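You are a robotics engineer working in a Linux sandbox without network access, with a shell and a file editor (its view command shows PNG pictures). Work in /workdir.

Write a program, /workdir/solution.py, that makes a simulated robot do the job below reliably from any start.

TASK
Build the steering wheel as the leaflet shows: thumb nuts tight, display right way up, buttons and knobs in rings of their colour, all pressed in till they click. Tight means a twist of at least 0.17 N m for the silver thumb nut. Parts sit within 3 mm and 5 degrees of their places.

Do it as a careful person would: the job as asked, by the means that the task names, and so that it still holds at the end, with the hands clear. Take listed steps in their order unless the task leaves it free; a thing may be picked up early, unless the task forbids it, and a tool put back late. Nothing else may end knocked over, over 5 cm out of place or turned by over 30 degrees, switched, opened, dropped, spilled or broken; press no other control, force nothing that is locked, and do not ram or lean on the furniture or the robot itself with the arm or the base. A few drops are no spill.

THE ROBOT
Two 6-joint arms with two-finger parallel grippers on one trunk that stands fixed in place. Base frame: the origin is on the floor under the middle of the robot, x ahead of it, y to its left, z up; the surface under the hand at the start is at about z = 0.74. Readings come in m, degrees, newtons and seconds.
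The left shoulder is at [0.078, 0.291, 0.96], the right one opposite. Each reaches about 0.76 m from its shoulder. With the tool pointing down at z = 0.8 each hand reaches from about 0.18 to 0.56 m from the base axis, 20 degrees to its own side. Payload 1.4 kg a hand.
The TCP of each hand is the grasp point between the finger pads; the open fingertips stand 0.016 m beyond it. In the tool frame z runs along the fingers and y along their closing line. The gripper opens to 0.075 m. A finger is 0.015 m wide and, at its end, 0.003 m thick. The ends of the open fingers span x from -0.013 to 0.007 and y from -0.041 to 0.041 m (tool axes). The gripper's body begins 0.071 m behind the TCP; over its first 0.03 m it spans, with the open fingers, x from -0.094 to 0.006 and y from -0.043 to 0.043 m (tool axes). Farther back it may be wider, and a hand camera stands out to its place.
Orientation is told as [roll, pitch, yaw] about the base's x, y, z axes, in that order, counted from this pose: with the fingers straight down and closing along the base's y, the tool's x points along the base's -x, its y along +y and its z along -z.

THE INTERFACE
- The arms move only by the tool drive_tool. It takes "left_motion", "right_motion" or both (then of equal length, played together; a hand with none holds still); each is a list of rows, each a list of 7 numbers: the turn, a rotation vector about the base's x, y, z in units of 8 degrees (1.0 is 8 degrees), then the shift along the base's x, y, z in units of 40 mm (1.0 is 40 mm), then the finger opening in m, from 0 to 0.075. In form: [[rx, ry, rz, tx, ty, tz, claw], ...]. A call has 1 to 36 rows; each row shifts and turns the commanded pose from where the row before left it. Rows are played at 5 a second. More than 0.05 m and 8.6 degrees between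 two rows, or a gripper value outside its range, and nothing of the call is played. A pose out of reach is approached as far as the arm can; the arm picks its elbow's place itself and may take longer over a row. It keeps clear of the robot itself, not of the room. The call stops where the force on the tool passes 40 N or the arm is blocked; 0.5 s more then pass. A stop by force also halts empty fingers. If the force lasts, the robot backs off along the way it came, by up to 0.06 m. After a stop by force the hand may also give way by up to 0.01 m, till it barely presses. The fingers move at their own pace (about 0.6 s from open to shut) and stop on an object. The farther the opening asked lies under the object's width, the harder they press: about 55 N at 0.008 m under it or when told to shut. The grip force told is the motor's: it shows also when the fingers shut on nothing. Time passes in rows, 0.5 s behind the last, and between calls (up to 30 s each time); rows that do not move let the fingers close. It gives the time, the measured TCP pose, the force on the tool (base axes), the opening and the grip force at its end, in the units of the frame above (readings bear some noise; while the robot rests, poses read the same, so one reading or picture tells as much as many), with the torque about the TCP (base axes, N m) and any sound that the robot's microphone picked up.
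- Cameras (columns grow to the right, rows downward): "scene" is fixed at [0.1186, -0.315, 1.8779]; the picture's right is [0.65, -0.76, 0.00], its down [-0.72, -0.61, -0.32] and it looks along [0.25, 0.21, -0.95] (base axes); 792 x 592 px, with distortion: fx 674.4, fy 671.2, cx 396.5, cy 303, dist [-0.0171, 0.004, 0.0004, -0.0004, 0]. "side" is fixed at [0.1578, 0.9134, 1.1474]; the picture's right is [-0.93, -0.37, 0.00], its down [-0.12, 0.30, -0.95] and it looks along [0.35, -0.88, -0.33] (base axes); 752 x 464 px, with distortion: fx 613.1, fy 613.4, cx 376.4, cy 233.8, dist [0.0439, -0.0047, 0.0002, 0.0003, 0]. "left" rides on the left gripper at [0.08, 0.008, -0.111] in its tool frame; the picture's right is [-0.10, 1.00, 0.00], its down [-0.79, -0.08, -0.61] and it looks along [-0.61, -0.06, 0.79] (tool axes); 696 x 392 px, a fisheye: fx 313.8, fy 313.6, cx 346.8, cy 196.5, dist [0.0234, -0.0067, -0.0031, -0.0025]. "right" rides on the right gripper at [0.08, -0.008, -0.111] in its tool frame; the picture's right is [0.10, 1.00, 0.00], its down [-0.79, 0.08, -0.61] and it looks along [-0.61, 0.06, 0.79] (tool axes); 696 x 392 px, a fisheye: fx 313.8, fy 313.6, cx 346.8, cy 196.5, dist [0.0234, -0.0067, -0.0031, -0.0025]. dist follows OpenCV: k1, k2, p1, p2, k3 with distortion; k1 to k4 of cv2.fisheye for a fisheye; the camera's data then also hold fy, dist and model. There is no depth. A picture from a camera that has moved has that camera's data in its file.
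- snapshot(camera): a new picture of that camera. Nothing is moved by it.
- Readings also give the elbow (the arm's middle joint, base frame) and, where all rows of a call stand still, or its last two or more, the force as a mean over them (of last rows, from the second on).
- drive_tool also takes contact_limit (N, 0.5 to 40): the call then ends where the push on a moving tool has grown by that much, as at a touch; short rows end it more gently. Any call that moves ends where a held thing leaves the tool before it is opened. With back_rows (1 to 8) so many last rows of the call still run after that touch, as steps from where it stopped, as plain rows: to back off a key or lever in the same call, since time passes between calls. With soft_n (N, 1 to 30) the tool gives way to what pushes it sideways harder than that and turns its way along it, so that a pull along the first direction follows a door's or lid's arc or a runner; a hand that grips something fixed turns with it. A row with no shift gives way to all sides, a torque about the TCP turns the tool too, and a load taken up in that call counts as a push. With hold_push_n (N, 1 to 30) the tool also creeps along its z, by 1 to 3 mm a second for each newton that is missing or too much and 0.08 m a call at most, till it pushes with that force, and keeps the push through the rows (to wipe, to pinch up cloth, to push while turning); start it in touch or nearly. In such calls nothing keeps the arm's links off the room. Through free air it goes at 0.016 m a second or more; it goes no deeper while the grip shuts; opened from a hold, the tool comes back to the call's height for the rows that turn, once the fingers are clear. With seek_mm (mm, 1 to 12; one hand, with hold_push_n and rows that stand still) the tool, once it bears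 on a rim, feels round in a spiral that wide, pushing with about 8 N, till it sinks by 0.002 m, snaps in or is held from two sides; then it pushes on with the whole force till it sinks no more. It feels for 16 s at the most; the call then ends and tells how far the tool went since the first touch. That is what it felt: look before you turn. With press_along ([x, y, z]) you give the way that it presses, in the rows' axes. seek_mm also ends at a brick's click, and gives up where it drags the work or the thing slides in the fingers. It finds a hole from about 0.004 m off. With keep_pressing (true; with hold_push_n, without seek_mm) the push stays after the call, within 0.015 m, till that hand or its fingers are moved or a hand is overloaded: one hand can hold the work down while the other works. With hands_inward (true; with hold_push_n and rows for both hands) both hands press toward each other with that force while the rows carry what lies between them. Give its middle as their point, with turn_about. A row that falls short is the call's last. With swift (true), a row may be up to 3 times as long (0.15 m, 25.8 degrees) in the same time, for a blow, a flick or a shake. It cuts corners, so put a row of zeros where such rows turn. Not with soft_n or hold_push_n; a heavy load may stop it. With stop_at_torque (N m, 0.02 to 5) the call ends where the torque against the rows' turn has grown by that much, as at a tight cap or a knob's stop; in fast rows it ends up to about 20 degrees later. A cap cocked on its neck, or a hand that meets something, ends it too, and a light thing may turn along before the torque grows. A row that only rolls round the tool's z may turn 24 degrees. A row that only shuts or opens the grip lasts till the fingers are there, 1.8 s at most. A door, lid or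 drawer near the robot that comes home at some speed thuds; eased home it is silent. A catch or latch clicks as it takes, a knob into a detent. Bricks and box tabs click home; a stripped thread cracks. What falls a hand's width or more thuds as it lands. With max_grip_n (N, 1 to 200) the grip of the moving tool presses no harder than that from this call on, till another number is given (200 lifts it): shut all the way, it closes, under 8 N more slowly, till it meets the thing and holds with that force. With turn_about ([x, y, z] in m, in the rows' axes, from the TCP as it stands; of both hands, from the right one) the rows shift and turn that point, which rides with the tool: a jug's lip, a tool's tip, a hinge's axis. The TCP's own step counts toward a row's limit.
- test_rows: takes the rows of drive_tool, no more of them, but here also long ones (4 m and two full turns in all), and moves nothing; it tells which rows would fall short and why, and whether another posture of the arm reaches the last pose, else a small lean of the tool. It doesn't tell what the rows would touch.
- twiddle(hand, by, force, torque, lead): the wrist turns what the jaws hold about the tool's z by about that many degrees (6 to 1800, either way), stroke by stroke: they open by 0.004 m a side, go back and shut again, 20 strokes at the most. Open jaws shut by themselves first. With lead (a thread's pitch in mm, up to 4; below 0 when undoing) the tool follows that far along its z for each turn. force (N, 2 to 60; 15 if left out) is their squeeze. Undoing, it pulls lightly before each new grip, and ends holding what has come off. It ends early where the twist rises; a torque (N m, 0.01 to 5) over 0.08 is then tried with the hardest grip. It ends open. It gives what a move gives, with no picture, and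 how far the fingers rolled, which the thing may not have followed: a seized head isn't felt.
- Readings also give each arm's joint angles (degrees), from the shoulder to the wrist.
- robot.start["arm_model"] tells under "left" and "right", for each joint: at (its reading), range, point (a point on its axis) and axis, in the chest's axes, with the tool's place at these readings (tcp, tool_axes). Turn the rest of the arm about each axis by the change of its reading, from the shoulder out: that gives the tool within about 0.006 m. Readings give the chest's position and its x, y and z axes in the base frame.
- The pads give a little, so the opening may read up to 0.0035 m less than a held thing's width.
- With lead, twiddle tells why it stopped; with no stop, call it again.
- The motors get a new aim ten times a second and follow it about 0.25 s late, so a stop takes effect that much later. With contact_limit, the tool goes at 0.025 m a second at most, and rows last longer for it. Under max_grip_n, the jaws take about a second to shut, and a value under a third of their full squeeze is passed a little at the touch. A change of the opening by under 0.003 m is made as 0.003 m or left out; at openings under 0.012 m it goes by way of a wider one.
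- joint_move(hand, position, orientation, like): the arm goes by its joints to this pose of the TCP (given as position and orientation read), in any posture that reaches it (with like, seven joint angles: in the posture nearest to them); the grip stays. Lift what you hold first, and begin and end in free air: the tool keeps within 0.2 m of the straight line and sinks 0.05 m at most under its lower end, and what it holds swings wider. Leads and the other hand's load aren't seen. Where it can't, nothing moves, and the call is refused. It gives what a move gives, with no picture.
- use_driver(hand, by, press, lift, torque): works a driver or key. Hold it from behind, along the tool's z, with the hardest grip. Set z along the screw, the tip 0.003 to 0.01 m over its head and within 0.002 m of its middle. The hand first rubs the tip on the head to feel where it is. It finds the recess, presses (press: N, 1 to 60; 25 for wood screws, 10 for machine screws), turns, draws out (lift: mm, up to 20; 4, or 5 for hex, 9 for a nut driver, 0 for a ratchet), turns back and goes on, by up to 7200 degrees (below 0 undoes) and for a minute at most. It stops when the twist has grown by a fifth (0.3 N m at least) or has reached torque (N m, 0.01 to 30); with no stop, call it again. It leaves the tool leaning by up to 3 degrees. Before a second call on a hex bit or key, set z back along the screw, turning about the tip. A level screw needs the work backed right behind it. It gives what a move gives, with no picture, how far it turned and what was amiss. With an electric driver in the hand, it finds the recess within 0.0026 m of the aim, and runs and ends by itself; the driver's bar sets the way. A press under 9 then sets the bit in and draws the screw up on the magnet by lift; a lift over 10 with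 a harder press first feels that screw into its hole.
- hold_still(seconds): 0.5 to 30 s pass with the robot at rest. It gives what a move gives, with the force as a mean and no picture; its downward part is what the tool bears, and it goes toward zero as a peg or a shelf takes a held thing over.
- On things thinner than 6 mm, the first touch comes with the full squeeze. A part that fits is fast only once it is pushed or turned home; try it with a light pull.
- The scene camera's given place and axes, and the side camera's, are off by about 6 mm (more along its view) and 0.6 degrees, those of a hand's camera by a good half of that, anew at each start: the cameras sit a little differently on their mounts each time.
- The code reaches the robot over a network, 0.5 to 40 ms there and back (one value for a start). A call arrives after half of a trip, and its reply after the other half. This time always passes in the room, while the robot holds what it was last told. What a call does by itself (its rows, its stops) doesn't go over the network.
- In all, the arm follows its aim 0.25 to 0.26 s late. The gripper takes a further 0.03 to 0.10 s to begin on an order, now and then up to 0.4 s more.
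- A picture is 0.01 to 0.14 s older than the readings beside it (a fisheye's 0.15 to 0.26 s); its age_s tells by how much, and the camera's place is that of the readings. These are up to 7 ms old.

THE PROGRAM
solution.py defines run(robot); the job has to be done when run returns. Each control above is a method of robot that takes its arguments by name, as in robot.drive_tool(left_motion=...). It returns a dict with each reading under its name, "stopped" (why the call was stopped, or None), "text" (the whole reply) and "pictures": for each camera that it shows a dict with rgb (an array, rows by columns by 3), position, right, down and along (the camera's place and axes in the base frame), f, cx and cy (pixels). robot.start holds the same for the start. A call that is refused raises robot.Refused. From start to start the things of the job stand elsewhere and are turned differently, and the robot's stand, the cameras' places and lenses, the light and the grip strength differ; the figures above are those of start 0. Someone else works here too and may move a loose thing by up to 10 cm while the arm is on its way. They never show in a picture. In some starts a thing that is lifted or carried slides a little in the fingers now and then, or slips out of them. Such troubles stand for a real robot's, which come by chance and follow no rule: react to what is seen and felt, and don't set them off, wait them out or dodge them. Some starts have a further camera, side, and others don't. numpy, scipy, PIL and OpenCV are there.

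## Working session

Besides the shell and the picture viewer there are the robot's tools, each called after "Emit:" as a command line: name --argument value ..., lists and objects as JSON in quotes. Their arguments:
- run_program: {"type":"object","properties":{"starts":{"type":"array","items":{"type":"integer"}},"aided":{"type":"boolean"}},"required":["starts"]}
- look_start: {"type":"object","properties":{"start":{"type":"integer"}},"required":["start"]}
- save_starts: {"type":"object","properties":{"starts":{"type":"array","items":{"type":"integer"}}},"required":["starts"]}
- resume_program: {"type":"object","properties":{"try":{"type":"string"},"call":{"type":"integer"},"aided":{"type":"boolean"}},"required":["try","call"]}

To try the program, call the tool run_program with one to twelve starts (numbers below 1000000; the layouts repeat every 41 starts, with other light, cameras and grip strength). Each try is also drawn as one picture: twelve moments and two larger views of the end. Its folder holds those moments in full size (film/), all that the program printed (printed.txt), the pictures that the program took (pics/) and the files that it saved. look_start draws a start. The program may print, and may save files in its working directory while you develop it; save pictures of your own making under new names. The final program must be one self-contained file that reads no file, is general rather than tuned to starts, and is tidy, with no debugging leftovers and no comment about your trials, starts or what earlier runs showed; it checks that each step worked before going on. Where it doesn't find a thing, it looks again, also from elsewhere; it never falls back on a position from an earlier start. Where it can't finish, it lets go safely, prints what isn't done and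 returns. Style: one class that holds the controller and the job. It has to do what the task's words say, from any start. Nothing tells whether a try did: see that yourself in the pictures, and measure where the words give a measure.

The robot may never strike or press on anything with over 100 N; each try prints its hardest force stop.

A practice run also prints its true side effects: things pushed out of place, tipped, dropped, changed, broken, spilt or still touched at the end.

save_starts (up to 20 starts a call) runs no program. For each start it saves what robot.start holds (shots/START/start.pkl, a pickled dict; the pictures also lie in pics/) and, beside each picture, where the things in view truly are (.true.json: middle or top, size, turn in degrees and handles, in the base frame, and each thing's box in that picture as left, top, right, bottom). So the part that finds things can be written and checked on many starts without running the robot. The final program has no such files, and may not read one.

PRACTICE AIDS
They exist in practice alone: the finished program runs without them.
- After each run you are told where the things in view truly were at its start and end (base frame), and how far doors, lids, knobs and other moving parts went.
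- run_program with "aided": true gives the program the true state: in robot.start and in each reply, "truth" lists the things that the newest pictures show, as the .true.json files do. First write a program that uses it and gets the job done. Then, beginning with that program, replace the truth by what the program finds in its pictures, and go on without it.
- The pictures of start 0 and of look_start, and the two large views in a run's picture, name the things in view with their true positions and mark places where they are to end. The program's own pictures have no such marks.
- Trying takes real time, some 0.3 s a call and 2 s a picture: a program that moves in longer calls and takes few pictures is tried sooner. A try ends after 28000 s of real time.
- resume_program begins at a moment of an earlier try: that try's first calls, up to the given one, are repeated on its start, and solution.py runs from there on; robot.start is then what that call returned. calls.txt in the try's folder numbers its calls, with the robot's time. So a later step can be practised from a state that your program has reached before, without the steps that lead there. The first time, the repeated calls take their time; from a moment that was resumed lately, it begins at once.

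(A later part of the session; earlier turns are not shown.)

Emit:
run_program --starts '[2,4,8,9,11,13,16,24,26,27,35,40]' --aided true

```text
start 2: the program ran to its end; ended at 232 s after 114 calls; force stops 0; side effects: none; picture: runs/020_start2/film.png
truly, at the start (base frame, m): shift paddle bar middle [0.411, 0.355, 0.764], turned -103.0 degrees; wheel spacer middle [0.461, -0.336, 0.747], turned 77.0 degrees; steering wheel plate middle [0.583, 0.29, 0.764], turned -87.0 degrees; clamp plate middle [0.358, -0.271, 0.744], turned -119.0 degrees; silver thumb nut middle [0.489, 0.085, 0.746], turned -157.0 degrees; silver thumb nut middle [0.462, -0.108, 0.746], turned -86.0 degrees; silver thumb nut middle [0.486, 0.023, 0.746], turned 170.0 degrees; red push button middle [0.394, -0.05, 0.758], turned 137.0 degrees; yellow push button middle [0.356, 0.224, 0.749], turned 88.0 degrees; white push button middle [0.337, -0.102, 0.749], turned 132.0 degrees; green push button middle [0.317, 0.162, 0.749], turned -175.0 degrees; orange push button middle [0.388, -0.175, 0.749], turned 63.0 degrees; blue push button middle [0.392, 0.048, 0.758], turned -89.0 degrees; purple rotary knob middle [0.586, -0.336, 0.755], turned -108.0 degrees; gold rotary knob middle [0.432, -0.437, 0.751], turned 143.0 degrees; dash display middle [0.64, -0.386, 0.756], turned -108.0 degrees
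truly, at the end (base frame, m): shift paddle bar middle [0.411, 0.355, 0.764], turned -103.0 degrees; wheel spacer middle [0.461, -0.336, 0.747], turned 77.0 degrees; steering wheel plate middle [0.583, 0.29, 0.764], turned -87.0 degrees; clamp plate middle [0.358, -0.271, 0.744], turned -119.0 degrees; silver thumb nut middle [0.489, 0.085, 0.746], turned -157.0 degrees; silver thumb nut middle [0.462, -0.108, 0.746], turned -86.0 degrees; silver thumb nut middle [0.486, 0.023, 0.746], turned 170.0 degrees; red push button middle [0.394, -0.05, 0.758], turned 137.0 degrees; yellow push button middle [0.356, 0.224, 0.749], turned 88.0 degrees; white push button middle [0.337, -0.102, 0.749], turned 132.0 degrees; green push button middle [0.317, 0.162, 0.749], turned -175.0 degrees; orange push button middle [0.388, -0.175, 0.749], turned 63.0 degrees; blue push button middle [0.392, 0.048, 0.758], turned -89.0 degrees; purple rotary knob middle [0.584, -0.335, 0.755], turned -110.0 degrees; gold rotary knob middle [0.432, -0.437, 0.751], turned 143.0 degrees; dash display middle [0.636, -0.385, 0.756], turned -110.0 degrees
right grip 3 steps STUCK
infeasible (22, 0, 48) [ 642.4 -385.5  751.9 -106.4    0.1]
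infeasible (6, 0, 32) [ 640.5 -385.8  751.4 -109.3    0.1]

start 4: the program ran to its end; ended at 316 s after 165 calls; force stops 0; side effects: none; picture: runs/020_start4/film.png
truly, at the start (base frame, m): shift paddle bar middle [0.441, 0.242, 0.764], turned -88.0 degrees; wheel spacer middle [0.671, -0.007, 0.747], turned 119.0 degrees; steering wheel plate middle [0.601, 0.27, 0.764], turned -89.0 degrees; clamp plate middle [0.431, -0.319, 0.744], turned -54.0 degrees; silver thumb nut middle [0.443, 0.062, 0.746], turned 126.0 degrees; silver thumb nut middle [0.438, -0.108, 0.746], turned 178.0 degrees; silver thumb nut middle [0.488, -0.061, 0.746], turned 23.0 degrees; red push button middle [0.348, -0.071, 0.749], turned -128.0 degrees; yellow push button middle [0.353, 0.159, 0.749], turned 23.0 degrees; white push button middle [0.337, -0.115, 0.749], turned 84.0 degrees; green push button middle [0.333, 0.038, 0.749], turned 48.0 degrees; orange push button middle [0.329, -0.262, 0.749], turned -80.0 degrees; blue push button middle [0.318, -0.007, 0.749], turned 70.0 degrees; purple rotary knob middle [0.556, -0.386, 0.755], turned -91.0 degrees; gold rotary knob middle [0.498, -0.516, 0.751], turned -28.0 degrees; dash display middle [0.623, -0.417, 0.756], turned -91.0 degrees
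truly, at the end (base frame, m): shift paddle bar middle [0.441, 0.242, 0.764], turned -88.0 degrees; wheel spacer middle [0.671, -0.007, 0.747], turned 119.0 degrees; steering wheel plate middle [0.601, 0.27, 0.764], turned -89.0 degrees; clamp plate middle [0.431, -0.319, 0.744], turned -54.0 degrees; silver thumb nut middle [0.443, 0.062, 0.746], turned 126.0 degrees; silver thumb nut middle [0.438, -0.108, 0.746], turned 178.0 degrees; silver thumb nut middle [0.488, -0.061, 0.746], turned 23.0 degrees; red push button middle [0.396, -0.374, 0.749], turned 152.0 degrees; yellow push button middle [0.353, 0.159, 0.749], turned 23.0 degrees; white push button middle [0.337, -0.115, 0.749], turned 84.0 degrees; green push button middle [0.333, 0.038, 0.749], turned 48.0 degrees; orange push button middle [0.329, -0.262, 0.749], turned -80.0 degrees; blue push button middle [0.318, -0.007, 0.749], turned 70.0 degrees; purple rotary knob middle [0.556, -0.386, 0.755], turned -91.0 degrees; gold rotary knob middle [0.498, -0.516, 0.751], turned -28.0 degrees; dash display middle [0.398, -0.239, 0.752], turned 21.0 degrees
Trying again: the fingers met something beside the red button.
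red button 2 steps free
right grip 1 steps free
(10, 0, 40) w45.7 w44.6 true y1 t0 bel y-0 t1 | w44.6 true y1 t1 bel y-0 t1 | w44.6 true y1 t1 bel y-0 t0
(16, 6, 48) w46.7 w45.8 true y0 t1 bel y-1 t1 | w45.8 true y0 t1 bel y-1 t1 | w45.8 true y1 t1 bel y-0 t1

start 8: the program ran to its end; ended at 286 s after 138 calls; force stops 1, the hardest at 41 N; side effects: none; picture: runs/020_start8/film.png
truly, at the start (base frame, m): shift paddle bar middle [0.222, 0.227, 0.764], turned -116.0 degrees; wheel spacer middle [0.303, -0.296, 0.747], turned 97.0 degrees; steering wheel plate middle [0.541, 0.141, 0.764], turned -90.0 degrees; clamp plate middle [0.614, -0.485, 0.744], turned -112.0 degrees; silver thumb nut middle [0.33, -0.044, 0.746], turned -40.0 degrees; silver thumb nut middle [0.334, -0.11, 0.746], turned -106.0 degrees; silver thumb nut middle [0.31, -0.186, 0.746], turned 64.0 degrees; red push button middle [0.245, -0.088, 0.758], turned -91.0 degrees; yellow push button middle [0.183, 0.076, 0.749], turned -27.0 degrees; white push button middle [0.187, -0.143, 0.749], turned -79.0 degrees; green push button middle [0.192, -0.004, 0.749], turned -31.0 degrees; orange push button middle [0.2, -0.345, 0.749], turned 72.0 degrees; blue push button middle [0.184, -0.078, 0.749], turned -26.0 degrees; purple rotary knob middle [0.41, -0.435, 0.755], turned -90.0 degrees; gold rotary knob middle [0.303, -0.504, 0.751], turned -133.0 degrees; dash display middle [0.477, -0.465, 0.756], turned -90.0 degrees
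truly, at the end (base frame, m): shift paddle bar middle [0.222, 0.227, 0.764], turned -116.0 degrees; wheel spacer middle [0.303, -0.296, 0.747], turned 97.0 degrees; steering wheel plate middle [0.541, 0.141, 0.764], turned -90.0 degrees; clamp plate middle [0.614, -0.485, 0.744], turned -112.0 degrees; silver thumb nut middle [0.33, -0.044, 0.746], turned -40.0 degrees; silver thumb nut middle [0.334, -0.11, 0.746], turned -106.0 degrees; silver thumb nut middle [0.31, -0.186, 0.746], turned 64.0 degrees; red push button middle [0.244, -0.088, 0.758], turned -91.0 degrees; yellow push button middle [0.183, 0.076, 0.749], turned -27.0 degrees; white push button middle [0.187, -0.143, 0.749], turned -79.0 degrees; green push button middle [0.192, -0.004, 0.749], turned -31.0 degrees; orange push button middle [0.22, -0.258, 0.749], turned -130.0 degrees; blue push button middle [0.321, 0.238, 0.749], turned 171.0 degrees; purple rotary knob middle [0.41, -0.435, 0.755], turned -90.0 degrees; gold rotary knob middle [0.303, -0.504, 0.751], turned -133.0 degrees; dash display middle [0.315, -0.409, 0.752], turned 161.0 degrees
Trying again: the white button is not where it was.
white button 1 steps STUCK
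blue button 1 steps free
Trying again: the arm was stopped on its way.
orange button 2 steps free
Trying again: the fingers met something beside the green button.
Trying again: the green button is not where it was.
green button 2 steps STUCK
infeasible (20, 4, 48) [ 310.  -413.   748.   159.9    0.3]
infeasible (10, 0, 40) [ 310.  -413.2  747.9  159.9    0.3]

start 9: the program ran to its end; ended at 215 s after 114 calls; force stops 0; side effects: none; picture: runs/020_start9/film.png
truly, at the start (base frame, m): shift paddle bar middle [0.339, 0.228, 0.764], turned -80.0 degrees; wheel spacer middle [0.326, -0.391, 0.747], turned 16.0 degrees; steering wheel plate middle [0.571, 0.166, 0.764], turned -90.0 degrees; clamp plate middle [0.322, -0.56, 0.744], turned 86.0 degrees; silver thumb nut middle [0.418, -0.014, 0.746], turned 105.0 degrees; silver thumb nut middle [0.432, -0.112, 0.746], turned -81.0 degrees; silver thumb nut middle [0.438, -0.064, 0.746], turned -43.0 degrees; red push button middle [0.338, -0.119, 0.758], turned -90.0 degrees; yellow push button middle [0.378, 0.09, 0.749], turned 145.0 degrees; white push button middle [0.407, -0.174, 0.749], turned 162.0 degrees; green push button middle [0.282, -0.006, 0.749], turned 72.0 degrees; orange push button middle [0.424, -0.288, 0.749], turned 53.0 degrees; blue push button middle [0.287, -0.13, 0.749], turned 101.0 degrees; purple rotary knob middle [0.508, -0.443, 0.755], turned -88.0 degrees; gold rotary knob middle [0.51, -0.503, 0.755], turned -88.0 degrees; dash display middle [0.754, -0.359, 0.752], turned -155.0 degrees
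truly, at the end (base frame, m): shift paddle bar middle [0.339, 0.228, 0.764], turned -80.0 degrees; wheel spacer middle [0.326, -0.391, 0.747], turned 16.0 degrees; steering wheel plate middle [0.571, 0.166, 0.764], turned -90.0 degrees; clamp plate middle [0.322, -0.56, 0.744], turned 86.0 degrees; silver thumb nut middle [0.418, -0.014, 0.746], turned 105.0 degrees; silver thumb nut middle [0.432, -0.112, 0.746], turned -81.0 degrees; silver thumb nut middle [0.438, -0.064, 0.746], turned -43.0 degrees; red push button middle [0.338, -0.119, 0.758], turned -90.0 degrees; yellow push button middle [0.378, 0.09, 0.749], turned 145.0 degrees; white push button middle [0.407, -0.174, 0.749], turned 162.0 degrees; green push button middle [0.282, -0.006, 0.749], turned 72.0 degrees; orange push button middle [0.424, -0.288, 0.749], turned 53.0 degrees; blue push button middle [0.287, -0.13, 0.749], turned 101.0 degrees; purple rotary knob middle [0.511, -0.443, 0.755], turned -86.0 degrees; gold rotary knob middle [0.514, -0.503, 0.755], turned -86.0 degrees; dash display middle [0.443, -0.518, 0.752], turned 165.0 degrees
Trying again: the left grip does not show under the fingers.
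left grip 3 steps STUCK
trouble (20, 4, 48) the fingers did not shut on the display
infeasible (20, 0, 48) [ 433.5 -517.7  747.5  164.7   23. ]

start 11: the program ran to its end; ended at 341 s after 163 calls; force stops 3, the hardest at 44 N; side effects: none; picture: runs/020_start11/film.png
truly, at the start (base frame, m): shift paddle bar middle [0.385, 0.2, 0.764], turned -52.0 degrees; wheel spacer middle [0.388, -0.33, 0.747], turned -165.0 degrees; steering wheel plate middle [0.596, 0.211, 0.764], turned -79.0 degrees; clamp plate middle [0.38, -0.451, 0.744], turned -150.0 degrees; silver thumb nut middle [0.461, 0.0, 0.746], turned -75.0 degrees; silver thumb nut middle [0.44, -0.075, 0.746], turned -117.0 degrees; silver thumb nut middle [0.488, -0.146, 0.746], turned -52.0 degrees; red push button middle [0.426, -0.15, 0.749], turned 178.0 degrees; yellow push button middle [0.324, 0.06, 0.749], turned 113.0 degrees; white push button middle [0.376, -0.253, 0.749], turned -86.0 degrees; green push button middle [0.388, -0.023, 0.758], turned -90.0 degrees; orange push button middle [0.451, -0.209, 0.749], turned -121.0 degrees; blue push button middle [0.346, -0.038, 0.749], turned 111.0 degrees; purple rotary knob middle [0.488, -0.401, 0.755], turned -86.0 degrees; gold rotary knob middle [0.742, -0.501, 0.751], turned 78.0 degrees; dash display middle [0.661, -0.423, 0.752], turned -55.0 degrees
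truly, at the end (base frame, m): shift paddle bar middle [0.387, 0.201, 0.764], turned -50.0 degrees; wheel spacer middle [0.388, -0.33, 0.747], turned -165.0 degrees; steering wheel plate middle [0.596, 0.211, 0.764], turned -79.0 degrees; clamp plate middle [0.38, -0.451, 0.744], turned -150.0 degrees; silver thumb nut middle [0.461, 0.0, 0.746], turned -75.0 degrees; silver thumb nut middle [0.44, -0.075, 0.746], turned -117.0 degrees; silver thumb nut middle [0.488, -0.146, 0.746], turned -52.0 degrees; red push button middle [0.426, -0.15, 0.749], turned 178.0 degrees; yellow push button middle [0.324, 0.06, 0.749], turned 113.0 degrees; white push button middle [0.376, -0.253, 0.749], turned -86.0 degrees; green push button middle [0.388, -0.023, 0.758], turned -90.0 degrees; orange push button middle [0.451, -0.209, 0.749], turned -121.0 degrees; blue push button middle [0.346, -0.038, 0.749], turned 111.0 degrees; purple rotary knob middle [0.488, -0.401, 0.755], turned -86.0 degrees; gold rotary knob middle [0.729, -0.502, 0.751], turned 88.0 degrees; dash display middle [0.357, 0.125, 0.752], turned -1.0 degrees
gold knob 1 steps free
Trying again: the right grip does not show under the fingers.
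right grip 3 steps STUCK
(16, 6, 48) w46.7 w45.2 true y1 t1 bel y0 t2 | w45.2 true y1 t1 bel y0 t2 | w45.2 true y1 t1 bel y0 t1
(20, 0, 48) w46.8 w45.5 true y0 t0 bel y0 t0 | w45.5 true y0 t0 bel y0 t1 | w45.5 true y0 t1 bel y0 t1

start 13: the program ran to its end; ended at 189 s after 101 calls; force stops 0; side effects: none; picture: runs/020_start13/film.png
truly, at the start (base frame, m): shift paddle bar middle [0.364, 0.185, 0.764], turned -78.0 degrees; wheel spacer middle [0.388, -0.372, 0.747], turned 63.0 degrees; steering wheel plate middle [0.581, 0.156, 0.764], turned -89.0 degrees; clamp plate middle [0.745, -0.576, 0.744], turned 84.0 degrees; silver thumb nut middle [0.388, -0.07, 0.746], turned 109.0 degrees; silver thumb nut middle [0.395, -0.14, 0.746], turned -120.0 degrees; silver thumb nut middle [0.411, -0.279, 0.746], turned 63.0 degrees; red push button middle [0.396, -0.218, 0.749], turned -49.0 degrees; yellow push button middle [0.295, -0.027, 0.749], turned 12.0 degrees; white push button middle [0.298, -0.181, 0.749], turned 47.0 degrees; green push button middle [0.271, -0.074, 0.749], turned 87.0 degrees; orange push button middle [0.284, -0.288, 0.749], turned -36.0 degrees; blue push button middle [0.284, -0.114, 0.749], turned -61.0 degrees; purple rotary knob middle [0.514, -0.472, 0.755], turned -89.0 degrees; gold rotary knob middle [0.514, -0.532, 0.755], turned -89.0 degrees; dash display middle [0.7, -0.452, 0.752], turned -165.0 degrees
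truly, at the end (base frame, m): shift paddle bar middle [0.364, 0.185, 0.764], turned -78.0 degrees; wheel spacer middle [0.388, -0.372, 0.747], turned 63.0 degrees; steering wheel plate middle [0.581, 0.156, 0.764], turned -89.0 degrees; clamp plate middle [0.644, -0.517, 0.744], turned 84.0 degrees; silver thumb nut middle [0.388, -0.07, 0.746], turned 109.0 degrees; silver thumb nut middle [0.395, -0.14, 0.746], turned -120.0 degrees; silver thumb nut middle [0.411, -0.279, 0.746], turned 63.0 degrees; red push button middle [0.396, -0.218, 0.749], turned -49.0 degrees; yellow push button middle [0.295, -0.027, 0.749], turned 12.0 degrees; white push button middle [0.298, -0.181, 0.749], turned 47.0 degrees; green push button middle [0.271, -0.074, 0.749], turned 87.0 degrees; orange push button middle [0.284, -0.288, 0.749], turned -36.0 degrees; blue push button middle [0.284, -0.114, 0.749], turned -61.0 degrees; purple rotary knob middle [0.494, -0.457, 0.755], turned -91.0 degrees; gold rotary knob middle [0.493, -0.517, 0.755], turned -91.0 degrees; dash display middle [0.494, -0.635, 0.752], turned 115.0 degrees
clamp plate 3 steps free
Trying again: the left grip is not where it was.
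left grip 1 steps STUCK
infeasible (20, 0, 48) [ 521.9 -635.4  747.3  -64.7   23. ]
Trying again: the display does not show under the fingers.
infeasible (10, 0, 40) [ 517.5 -638.8  747.4  115.3   23. ]

start 16: the program ran to its end; ended at 343 s after 170 calls; force stops 0; side effects: none; picture: runs/020_start16/film.png
truly, at the start (base frame, m): shift paddle bar middle [0.41, 0.363, 0.764], turned -121.0 degrees; wheel spacer middle [0.439, -0.153, 0.747], turned 16.0 degrees; steering wheel plate middle [0.641, 0.308, 0.764], turned -98.0 degrees; clamp plate middle [0.418, -0.35, 0.744], turned -150.0 degrees; silver thumb nut middle [0.459, 0.13, 0.746], turned 91.0 degrees; silver thumb nut middle [0.457, -0.017, 0.746], turned -118.0 degrees; silver thumb nut middle [0.46, 0.036, 0.746], turned -87.0 degrees; red push button middle [0.321, -0.024, 0.749], turned -135.0 degrees; yellow push button middle [0.437, 0.188, 0.749], turned 71.0 degrees; white push button middle [0.337, -0.101, 0.749], turned -120.0 degrees; green push button middle [0.388, 0.127, 0.758], turned -90.0 degrees; orange push button middle [0.334, -0.209, 0.749], turned 9.0 degrees; blue push button middle [0.351, 0.092, 0.749], turned 175.0 degrees; purple rotary knob middle [0.542, -0.279, 0.755], turned -88.0 degrees; gold rotary knob middle [0.472, -0.437, 0.751], turned 130.0 degrees; dash display middle [0.61, -0.307, 0.756], turned -88.0 degrees
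truly, at the end (base frame, m): shift paddle bar middle [0.41, 0.363, 0.764], turned -121.0 degrees; wheel spacer middle [0.439, -0.153, 0.747], turned 16.0 degrees; steering wheel plate middle [0.641, 0.308, 0.764], turned -98.0 degrees; clamp plate middle [0.418, -0.35, 0.744], turned -150.0 degrees; silver thumb nut middle [0.459, 0.13, 0.746], turned 91.0 degrees; silver thumb nut middle [0.457, -0.017, 0.746], turned -118.0 degrees; silver thumb nut middle [0.46, 0.036, 0.746], turned -87.0 degrees; red push button middle [0.321, -0.024, 0.749], turned -135.0 degrees; yellow push button middle [0.437, 0.188, 0.749], turned 71.0 degrees; white push button middle [0.337, -0.101, 0.749], turned -120.0 degrees; green push button middle [0.388, 0.127, 0.758], turned -90.0 degrees; orange push button middle [0.334, -0.209, 0.749], turned 9.0 degrees; blue push button middle [0.351, 0.092, 0.749], turned 175.0 degrees; purple rotary knob middle [0.543, -0.278, 0.755], turned -89.0 degrees; gold rotary knob middle [0.472, -0.437, 0.751], turned 130.0 degrees; dash display middle [0.461, -0.265, 0.752], turned -80.0 degrees
left grip 2 steps free
right grip 1 steps free
(20, 4, 48) w46.8 w45.4 true y-0 t1 bel y0 t2 | w45.4 true y-0 t1 bel y0 t2 | w45.4 true y-0 t2 bel y0 t2
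(6, 0, 32) w45.2 w43.8 true y-1 t1 bel y-0 t0 | w43.8 true y-1 t0 bel y-0 t0 | w43.8 true y-1 t0 bel y-0 t0

start 24: the program ran to its end; ended at 183 s after 91 calls; force stops 0; side effects: none; picture: runs/020_start24/film.png
truly, at the start (base frame, m): shift paddle bar middle [0.281, 0.243, 0.764], turned -83.0 degrees; wheel spacer middle [0.62, -0.34, 0.747], turned 145.0 degrees; steering wheel plate middle [0.493, 0.163, 0.764], turned -87.0 degrees; clamp plate middle [0.333, -0.434, 0.744], turned 143.0 degrees; silver thumb nut middle [0.348, -0.034, 0.746], turned 45.0 degrees; silver thumb nut middle [0.342, -0.091, 0.746], turned -155.0 degrees; silver thumb nut middle [0.389, -0.237, 0.746], turned -105.0 degrees; red push button middle [0.234, -0.153, 0.749], turned -168.0 degrees; yellow push button middle [0.353, 0.032, 0.749], turned 35.0 degrees; white push button middle [0.342, -0.197, 0.749], turned -32.0 degrees; green push button middle [0.226, 0.002, 0.749], turned -14.0 degrees; orange push button middle [0.236, -0.301, 0.749], turned 19.0 degrees; blue push button middle [0.234, -0.091, 0.749], turned -155.0 degrees; purple rotary knob middle [0.46, -0.435, 0.755], turned -90.0 degrees; gold rotary knob middle [0.46, -0.495, 0.755], turned -90.0 degrees; dash display middle [0.527, -0.465, 0.756], turned -90.0 degrees
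truly, at the end (base frame, m): shift paddle bar middle [0.281, 0.243, 0.764], turned -83.0 degrees; wheel spacer middle [0.62, -0.34, 0.747], turned 145.0 degrees; steering wheel plate middle [0.493, 0.163, 0.764], turned -87.0 degrees; clamp plate middle [0.333, -0.434, 0.744], turned 143.0 degrees; silver thumb nut middle [0.348, -0.034, 0.746], turned 45.0 degrees; silver thumb nut middle [0.342, -0.091, 0.746], turned -155.0 degrees; silver thumb nut middle [0.389, -0.237, 0.746], turned -105.0 degrees; red push button middle [0.234, -0.153, 0.749], turned -168.0 degrees; yellow push button middle [0.353, 0.032, 0.749], turned 35.0 degrees; white push button middle [0.342, -0.197, 0.749], turned -32.0 degrees; green push button middle [0.226, 0.002, 0.749], turned -14.0 degrees; orange push button middle [0.236, -0.301, 0.749], turned 19.0 degrees; blue push button middle [0.234, -0.091, 0.749], turned -155.0 degrees; purple rotary knob middle [0.46, -0.435, 0.755], turned -90.0 degrees; gold rotary knob middle [0.46, -0.495, 0.755], turned -90.0 degrees; dash display middle [0.386, -0.323, 0.752], turned -100.0 degrees
trouble (20, 4, 48) the display does not show under the fingers
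(6, 0, 32) w45.2 w43.8 true y-0 t0 bel y0 t0 | w43.8 true y-0 t0 bel y0 t1 | w43.8 true y-0 t0 bel y0 t1

start 26: the program ran to its end; ended at 250 s after 121 calls; force stops 0; side effects: none; picture: runs/020_start26/film.png
truly, at the start (base frame, m): shift paddle bar middle [0.366, 0.352, 0.764], turned -93.0 degrees; wheel spacer middle [0.392, -0.151, 0.747], turned 163.0 degrees; steering wheel plate middle [0.642, 0.363, 0.764], turned -99.0 degrees; clamp plate middle [0.486, -0.294, 0.744], turned -92.0 degrees; silver thumb nut middle [0.484, 0.154, 0.746], turned -127.0 degrees; silver thumb nut middle [0.464, 0.034, 0.746], turned -126.0 degrees; silver thumb nut middle [0.468, -0.053, 0.746], turned -126.0 degrees; red push button middle [0.338, 0.054, 0.749], turned -55.0 degrees; yellow push button middle [0.35, 0.223, 0.749], turned 148.0 degrees; white push button middle [0.318, -0.007, 0.749], turned 74.0 degrees; green push button middle [0.328, 0.115, 0.749], turned -43.0 degrees; orange push button middle [0.501, -0.151, 0.749], turned -111.0 degrees; blue push button middle [0.438, 0.14, 0.749], turned -34.0 degrees; purple rotary knob middle [0.547, -0.263, 0.751], turned -61.0 degrees; gold rotary knob middle [0.426, -0.373, 0.751], turned -159.0 degrees; dash display middle [0.697, -0.316, 0.756], turned -82.0 degrees
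truly, at the end (base frame, m): shift paddle bar middle [0.366, 0.352, 0.764], turned -93.0 degrees; wheel spacer middle [0.392, -0.151, 0.747], turned 163.0 degrees; steering wheel plate middle [0.642, 0.363, 0.764], turned -99.0 degrees; clamp plate middle [0.486, -0.294, 0.744], turned -92.0 degrees; silver thumb nut middle [0.484, 0.154, 0.746], turned -127.0 degrees; silver thumb nut middle [0.464, 0.034, 0.746], turned -126.0 degrees; silver thumb nut middle [0.468, -0.053, 0.746], turned -126.0 degrees; red push button middle [0.338, 0.054, 0.749], turned -55.0 degrees; yellow push button middle [0.35, 0.223, 0.749], turned 148.0 degrees; white push button middle [0.318, -0.007, 0.749], turned 74.0 degrees; green push button middle [0.328, 0.115, 0.749], turned -43.0 degrees; orange push button middle [0.501, -0.151, 0.749], turned -111.0 degrees; blue push button middle [0.438, 0.14, 0.749], turned -34.0 degrees; purple rotary knob middle [0.547, -0.263, 0.751], turned -61.0 degrees; gold rotary knob middle [0.426, -0.373, 0.751], turned -159.0 degrees; dash display middle [0.69, -0.32, 0.756], turned -84.0 degrees
display 3 steps STUCK
trouble (16, 0, 48) the fingers met something beside the display
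infeasible (10, 0, 40) [ 684.  -315.6  751.6  -83.6    0.7]

start 27: the program ran to its end; ended at 242 s after 132 calls; force stops 0; side effects: none; picture: runs/020_start27/film.png
truly, at the start (base frame, m): shift paddle bar middle [0.329, 0.406, 0.764], turned -95.0 degrees; wheel spacer middle [0.364, -0.148, 0.747], turned -92.0 degrees; steering wheel plate middle [0.529, 0.337, 0.764], turned -86.0 degrees; clamp plate middle [0.301, -0.326, 0.744], turned 27.0 degrees; silver thumb nut middle [0.355, 0.176, 0.746], turned -60.0 degrees; silver thumb nut middle [0.382, 0.056, 0.746], turned 95.0 degrees; silver thumb nut middle [0.387, -0.015, 0.746], turned -96.0 degrees; red push button middle [0.328, 0.006, 0.749], turned -155.0 degrees; yellow push button middle [0.236, 0.154, 0.749], turned -15.0 degrees; white push button middle [0.288, -0.017, 0.758], turned -90.0 degrees; green push button middle [0.288, 0.127, 0.758], turned -90.0 degrees; orange push button middle [0.384, -0.226, 0.749], turned -81.0 degrees; blue push button middle [0.226, 0.015, 0.749], turned 3.0 degrees; purple rotary knob middle [0.459, -0.268, 0.755], turned -86.0 degrees; gold rotary knob middle [0.538, -0.475, 0.751], turned 1.0 degrees; dash display middle [0.743, -0.262, 0.752], turned 118.0 degrees
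truly, at the end (base frame, m): shift paddle bar middle [0.329, 0.406, 0.764], turned -95.0 degrees; wheel spacer middle [0.364, -0.148, 0.747], turned -92.0 degrees; steering wheel plate middle [0.529, 0.337, 0.764], turned -86.0 degrees; clamp plate middle [0.301, -0.326, 0.744], turned 27.0 degrees; silver thumb nut middle [0.355, 0.176, 0.746], turned -60.0 degrees; silver thumb nut middle [0.382, 0.056, 0.746], turned 95.0 degrees; silver thumb nut middle [0.387, -0.015, 0.746], turned -96.0 degrees; red push button middle [0.328, 0.006, 0.749], turned -155.0 degrees; yellow push button middle [0.236, 0.154, 0.749], turned -15.0 degrees; white push button middle [0.288, -0.017, 0.758], turned -90.0 degrees; green push button middle [0.288, 0.127, 0.758], turned -90.0 degrees; orange push button middle [0.384, -0.226, 0.749], turned -81.0 degrees; blue push button middle [0.226, 0.015, 0.749], turned 3.0 degrees; purple rotary knob middle [0.459, -0.268, 0.755], turned -86.0 degrees; gold rotary knob middle [0.538, -0.475, 0.751], turned 1.0 degrees; dash display middle [0.703, -0.288, 0.752], turned 149.0 degrees
display 1 steps STUCK
Trying again: the display is not where it was.
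trouble (12, 10, 48) the display is not where it was
Trying again: the display is not where it was.
trouble (16, 6, 48) the display is not where it was

start 35: the program ran to its end; ended at 302 s after 161 calls; force stops 0; side effects: none; picture: runs/020_start35/film.png
truly, at the start (base frame, m): shift paddle bar middle [0.464, 0.352, 0.764], turned -111.0 degrees; wheel spacer middle [0.374, -0.353, 0.747], turned -80.0 degrees; steering wheel plate middle [0.65, 0.271, 0.764], turned -97.0 degrees; clamp plate middle [0.472, -0.367, 0.744], turned 103.0 degrees; silver thumb nut middle [0.46, 0.045, 0.746], turned 128.0 degrees; silver thumb nut middle [0.451, -0.037, 0.746], turned -136.0 degrees; silver thumb nut middle [0.442, -0.109, 0.746], turned 42.0 degrees; red push button middle [0.457, 0.12, 0.749], turned -104.0 degrees; yellow push button middle [0.327, 0.21, 0.749], turned -117.0 degrees; white push button middle [0.344, -0.052, 0.749], turned -93.0 degrees; green push button middle [0.335, -0.001, 0.749], turned 69.0 degrees; orange push button middle [0.344, -0.117, 0.749], turned 132.0 degrees; blue push button middle [0.388, 0.029, 0.758], turned -90.0 degrees; purple rotary knob middle [0.478, -0.276, 0.751], turned 176.0 degrees; gold rotary knob middle [0.477, -0.451, 0.751], turned -153.0 degrees; dash display middle [0.703, -0.364, 0.756], turned -63.0 degrees
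truly, at the end (base frame, m): shift paddle bar middle [0.464, 0.352, 0.764], turned -111.0 degrees; wheel spacer middle [0.374, -0.353, 0.747], turned -80.0 degrees; steering wheel plate middle [0.65, 0.271, 0.764], turned -97.0 degrees; clamp plate middle [0.472, -0.367, 0.744], turned 103.0 degrees; silver thumb nut middle [0.46, 0.045, 0.746], turned 128.0 degrees; silver thumb nut middle [0.451, -0.037, 0.746], turned -136.0 degrees; silver thumb nut middle [0.442, -0.109, 0.746], turned 42.0 degrees; red push button middle [0.457, 0.12, 0.749], turned -104.0 degrees; yellow push button middle [0.327, 0.21, 0.749], turned -117.0 degrees; white push button middle [0.344, -0.052, 0.749], turned -93.0 degrees; green push button middle [0.335, -0.001, 0.749], turned 69.0 degrees; orange push button middle [0.344, -0.117, 0.749], turned 132.0 degrees; blue push button middle [0.388, 0.029, 0.758], turned -90.0 degrees; purple rotary knob middle [0.478, -0.276, 0.751], turned 176.0 degrees; gold rotary knob middle [0.477, -0.451, 0.751], turned -153.0 degrees; dash display middle [0.52, -0.185, 0.752], turned 20.0 degrees
Trying again: the fingers met something beside the left grip.
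Trying again: the fingers met something beside the left grip.
Trying again: the fingers met something beside the left grip.
left grip 3 steps free
(12, 10, 48) w45.8 w44.6 true y1 t1 bel y-10 t20 | w44.5 true y1 t1 bel y0 t1 | w44.5 true y0 t1 bel y-0 t3
(10, 0, 40) w45.7 w43.7 true y1 t2 bel y-0 t2 | w43.7 true y1 t3 bel y-0 t2 | w43.7 true y1 t3 bel y-0 t2

start 40: the program ran to its end; ended at 322 s after 171 calls; force stops 0; side effects: none; picture: runs/020_start40/film.png
truly, at the start (base frame, m): shift paddle bar middle [0.381, 0.287, 0.764], turned -92.0 degrees; wheel spacer middle [0.467, -0.333, 0.747], turned 36.0 degrees; steering wheel plate middle [0.595, 0.311, 0.764], turned -101.0 degrees; clamp plate middle [0.386, -0.475, 0.744], turned 84.0 degrees; silver thumb nut middle [0.472, -0.112, 0.746], turned -104.0 degrees; silver thumb nut middle [0.461, 0.075, 0.746], turned -120.0 degrees; silver thumb nut middle [0.474, -0.236, 0.746], turned -130.0 degrees; red push button middle [0.388, -0.069, 0.758], turned -90.0 degrees; yellow push button middle [0.363, 0.157, 0.749], turned -101.0 degrees; white push button middle [0.43, -0.126, 0.749], turned 79.0 degrees; green push button middle [0.328, 0.063, 0.749], turned -115.0 degrees; orange push button middle [0.413, -0.241, 0.749], turned -73.0 degrees; blue push button middle [0.438, -0.06, 0.749], turned -79.0 degrees; purple rotary knob middle [0.636, -0.397, 0.755], turned -89.0 degrees; gold rotary knob middle [0.542, -0.504, 0.751], turned -52.0 degrees; dash display middle [0.704, -0.425, 0.756], turned -89.0 degrees
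truly, at the end (base frame, m): shift paddle bar middle [0.381, 0.287, 0.764], turned -92.0 degrees; wheel spacer middle [0.467, -0.333, 0.747], turned 36.0 degrees; steering wheel plate middle [0.595, 0.311, 0.764], turned -101.0 degrees; clamp plate middle [0.386, -0.475, 0.744], turned 84.0 degrees; silver thumb nut middle [0.472, -0.112, 0.746], turned -104.0 degrees; silver thumb nut middle [0.461, 0.075, 0.746], turned -120.0 degrees; silver thumb nut middle [0.474, -0.236, 0.746], turned -130.0 degrees; red push button middle [0.388, -0.069, 0.758], turned -90.0 degrees; yellow push button middle [0.363, 0.157, 0.749], turned -101.0 degrees; white push button middle [0.43, -0.126, 0.749], turned 79.0 degrees; green push button middle [0.328, 0.063, 0.749], turned -115.0 degrees; orange push button middle [0.413, -0.241, 0.749], turned -73.0 degrees; blue push button middle [0.438, -0.06, 0.749], turned -79.0 degrees; purple rotary knob middle [0.623, -0.396, 0.755], turned -116.0 degrees; gold rotary knob middle [0.542, -0.504, 0.751], turned -52.0 degrees; dash display middle [0.691, -0.429, 0.756], turned -91.0 degrees
display 3 steps STUCK
Trying again: the left grip does not show under the fingers.
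Trying again: the left grip does not show under the fingers.
Trying again: the left grip does not show under the fingers.
Trying again: the left grip does not show under the fingers.
left grip 3 steps STUCK
right grip 1 steps free
infeasible (12, 10, 48) [ 683.2 -425.6  751.   -88.8    0.8]
infeasible (22, 0, 48) [ 685.8 -427.6  750.7  -89.1    0.9]
```

```bash
cd /workdir && wc -l src/*.py && ls dev runs | head -100 && cat build.py
```

```text
    77 src/p1_geom.py
    87 src/p2_prims.py
   178 src/p3_vision.py
   134 src/p4_arm.py
   333 src/p5_parts.py
   139 src/p6_find.py
   345 src/p7_core.py
   253 src/p8_job.py
   372 src/p9_steps.py
  1918 total
dev:
L
M
__pycache__
aid.py
aid2.py
bel.py
cal.pkl
cal1.py
cal2.py
cam.py
core.py
d1.py
d2.py
d3.py
e1.py
e2.py
e3.py
e4.py
e5.py
e6.py
e7.py
e8.py
e9.py
ed.py
ex.py
g1.py
g2.py
g3.py
g4.py
g5.py
hook.py
j1.py
jig.pkl
jig3.pkl
jigs.pkl
kin.py
kin0.py
lb.py
lf.py
lg.py
lj.py
lj2.py
lj3.py
ls.py
lw.py
lw2.py
m2.py
mont.py
p1.py
p2.py
p3.py
p4.py
p5.py
r1.py
s2.py
sc.py
sc2.py
sc3.py
sheet.py
smoke.py
st.py
t1.py
t2.py
t3.py
t4.py
t5.py
tab.py
wheel.pkl
worlds
z1.py

runs:
002_start1
005_start0
006_start0
007_start0
008_start0
008_start17
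009_start0
010_start0
011_start0
012_start0
013_start0
014_start0
015_start0
016_start0
017_start1
017_start13
017_start26
017_start38
018_start0
018_start12
018_start20
018_start27
019_start0
020_start11
020_start13
020_start16
020_start2
import sys,glob,base64,zlib
"""build.py [dev script ... @state.pkl]: joins the sources; with a script, adds the practice hooks and that script"""
s=''.join(open(f).read() for f in sorted(glob.glob('/workdir/src/p*.py')))
for f in sys.argv[1:]:
    if f==sys.argv[1]: s+='\n\n'+open('/workdir/dev/hook.py').read()
    if f.startswith('@'): s+='\n\nSTATE = '+repr(base64.b64encode(zlib.compress(open(f[1:],'rb').read())))+'\n'
    elif '=' in f: s+='\n'+f+'\n'
    elif f!='-': s+='\n\n'+open(f).read()
open('/workdir/solution.py','w').write(s)
```

```bash
cd /workdir && cat src/p1_geom.py src/p2_prims.py
```

```text
"""Builds the steering wheel of the leaflet with two soft arms and their hand cameras."""
import itertools
import math

import cv2
import numpy as np
from numpy.linalg import inv as inverse
from scipy.spatial import ConvexHull
from scipy.spatial.transform import Rotation

MM = 0.001
UP = np.array([0.0, 0.0, 1.0])
HANDS = ("left", "right")


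# ---------------------------------------------------------------- poses

def turn(vector):
    """The rotation matrix of a rotation vector in radians."""
    return cv2.Rodrigues(np.asarray(vector, float).reshape(3, 1))[0]


def turn_of(matrix):
    return Rotation.from_matrix(matrix[:3, :3]).as_rotvec()


def pose(position=(0, 0, 0), matrix=None):
    """A pose, or one for each of many positions."""
    result = np.tile(np.eye(4), np.shape(position)[:-1] + (1, 1))
    result[..., :3, 3] = position
    if matrix is not None:
        result[..., :3, :3] = matrix
    return result


def shift(x=0.0, y=0.0, z=0.0):
    return pose(np.stack(np.broadcast_arrays(x, y, z), -1))


def spin(axis, degrees):
    """A pose that only turns, about the axis "x", "y" or "z"; or one for each of many angles."""
    (i, j), angles = {"x": (1, 2), "y": (2, 0), "z": (0, 1)}[axis], np.radians(degrees)
    T = np.tile(np.eye(4), angles.shape + (1, 1))
    T[..., i, i], T[..., i, j], T[..., j, i], T[..., j, j] = np.cos(angles), -np.sin(angles), np.sin(angles), np.cos(angles)
    return T


def carry(T, points):
    """Where a pose puts these points; or where each of many poses puts them all."""
    return np.asarray(points, float) @ T[..., :3, :3].swapaxes(-1, -2) + (T[:, None, :3, 3] if T.ndim > 2 else T[:3, 3])


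def nudge(T, step):
    """The pose T shifted by step[:3] and turned about its own origin by step[3:]."""
    return pose(T[:3, 3] + step[:3], turn(step[3:]) @ T[:3, :3])


def step_between(A, B):
    """The step that nudges A to B."""
    return np.r_[B[:3, 3] - A[:3, 3], turn_of(B[:3, :3] @ A[:3, :3].T)]


def heading(vector):
    return math.degrees(math.atan2(vector[1], vector[0]))


def wrap(degrees, period=360.0):
    return (degrees + period / 2) % period - period / 2


def combinations(*ranges):
    """All combinations of these values, as one array for each range."""
    return np.array(list(itertools.product(*ranges)), float).T


def unit(v):
    return v / (np.linalg.norm(v, axis=-1, keepdims=True) + 1e-12)


# ---------------------------------------------------------------- shapes (given in mm)

def circle(x, y, radius, count=20):
    angles = np.arange(count) * 2 * math.pi / count
    return np.stack([x + radius * np.cos(angles), y + radius * np.sin(angles)], 1)


def rounded(corners, radius, count=16):
    """The outline around circles at these corners, anticlockwise."""
    points = np.concatenate([circle(x, y, radius, count) for x, y in corners])
    return points[ConvexHull(points).vertices]


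def rectangle(x0, x1, y0, y1):
    return np.array([(x0, y0), (x1, y0), (x1, y1), (x0, y1)], float)


def mirrored(right_half):
    half = np.array(right_half, float)
    return np.concatenate([half, half[::-1] * (-1, 1)])


def at_height(outline, z):
    return np.column_stack([outline, np.full(len(outline), z)])


def mark(outline, z, contrast, spacing=0.012):
    """A level edge that shows all round. Contrast weighs the logarithms of red, green and blue:
    the sum is about 1 or more higher inside the outline than outside."""
    return {"kind": "mark", "points": at_height(outline, z) * MM, "contrast": contrast, "spacing": spacing}


def wall(outline, z0, z1, contrast, spacing=0.02):
    """The silhouette of a flat piece of any outline."""
    return {**mark(outline, z1, contrast, spacing), "kind": "wall", "depth": (z1 - z0) * MM}


def solid(points, contrast=None, spacing=0.012):
    """A convex body: it hides what is behind it, and with a contrast its silhouette is an edge."""
    points = np.asarray(points, float) * MM
    planes = np.unique(ConvexHull(points).equations.round(9), axis=0)
    return {"kind": "solid", "points": points, "planes": planes, "contrast": contrast, "spacing": spacing}


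def prism(outline, z0, z1, contrast=None, spacing=0.012):
    return solid(np.concatenate([at_height(outline, z0), at_height(outline, z1)]), contrast, spacing)


def moved_planes(T, planes):
    normals = planes[:, :3] @ T[:3, :3].T
    return np.column_stack([normals, planes[:, 3] - normals @ T[:3, 3]])


def moved_shape(T, shape):
    return [{**feature, "points": carry(T, feature["points"]),
             **({"planes": moved_planes(T, feature["planes"])} if "planes" in feature else {})} for feature in shape]


def screens_of(shape, T):
    return [moved_planes(T, feature["planes"]) for feature in shape if feature["kind"] == "solid"]


def halo(outline, z, gap):
    """Points all round an outline, a gap outside it; several gaps take turns."""
    points, directions = along_loop(at_height(outline, z), cv2.arcLength(outline.astype(np.float32), True) / 60)
    return (points + np.resize(gap, (len(points), 1)) * np.cross(directions, UP)) * MM


def patch(outline, z, colour, weight=1.0, inset=2.0, without=()):
    """Points that show a colour: they fill a level outline, but for the outlines to do without."""
    def depth(polygon, point):
        return cv2.pointPolygonTest(polygon.astype(np.float32), point, True)

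    step = math.sqrt(cv2.contourArea(outline.astype(np.float32)) / 50)
    xs, ys = (np.arange(low + (high - low) % step / 2, high, step) for low, high in zip(outline.min(0), outline.max(0)))
    points = [(x, y) for x, y in [*itertools.product(xs, ys), *halo(outline, z, -inset)[::2, :2] / MM]
              if depth(outline, (x, y)) > 0.9 * inset and all(depth(gap, (x, y)) < -inset for gap in without)]
    return at_height(np.array(points), z) * MM, colour, weight


def ball(radius, z):
    """Points spread evenly over a sphere."""
    heights, angles = np.linspace(-0.97, 0.97, 40), 2.4 * np.arange(40)
    rings = np.sqrt(1 - heights ** 2)
    return (radius * np.stack([rings * np.cos(angles), rings * np.sin(angles), heights], 1) + z * UP) * MM
```

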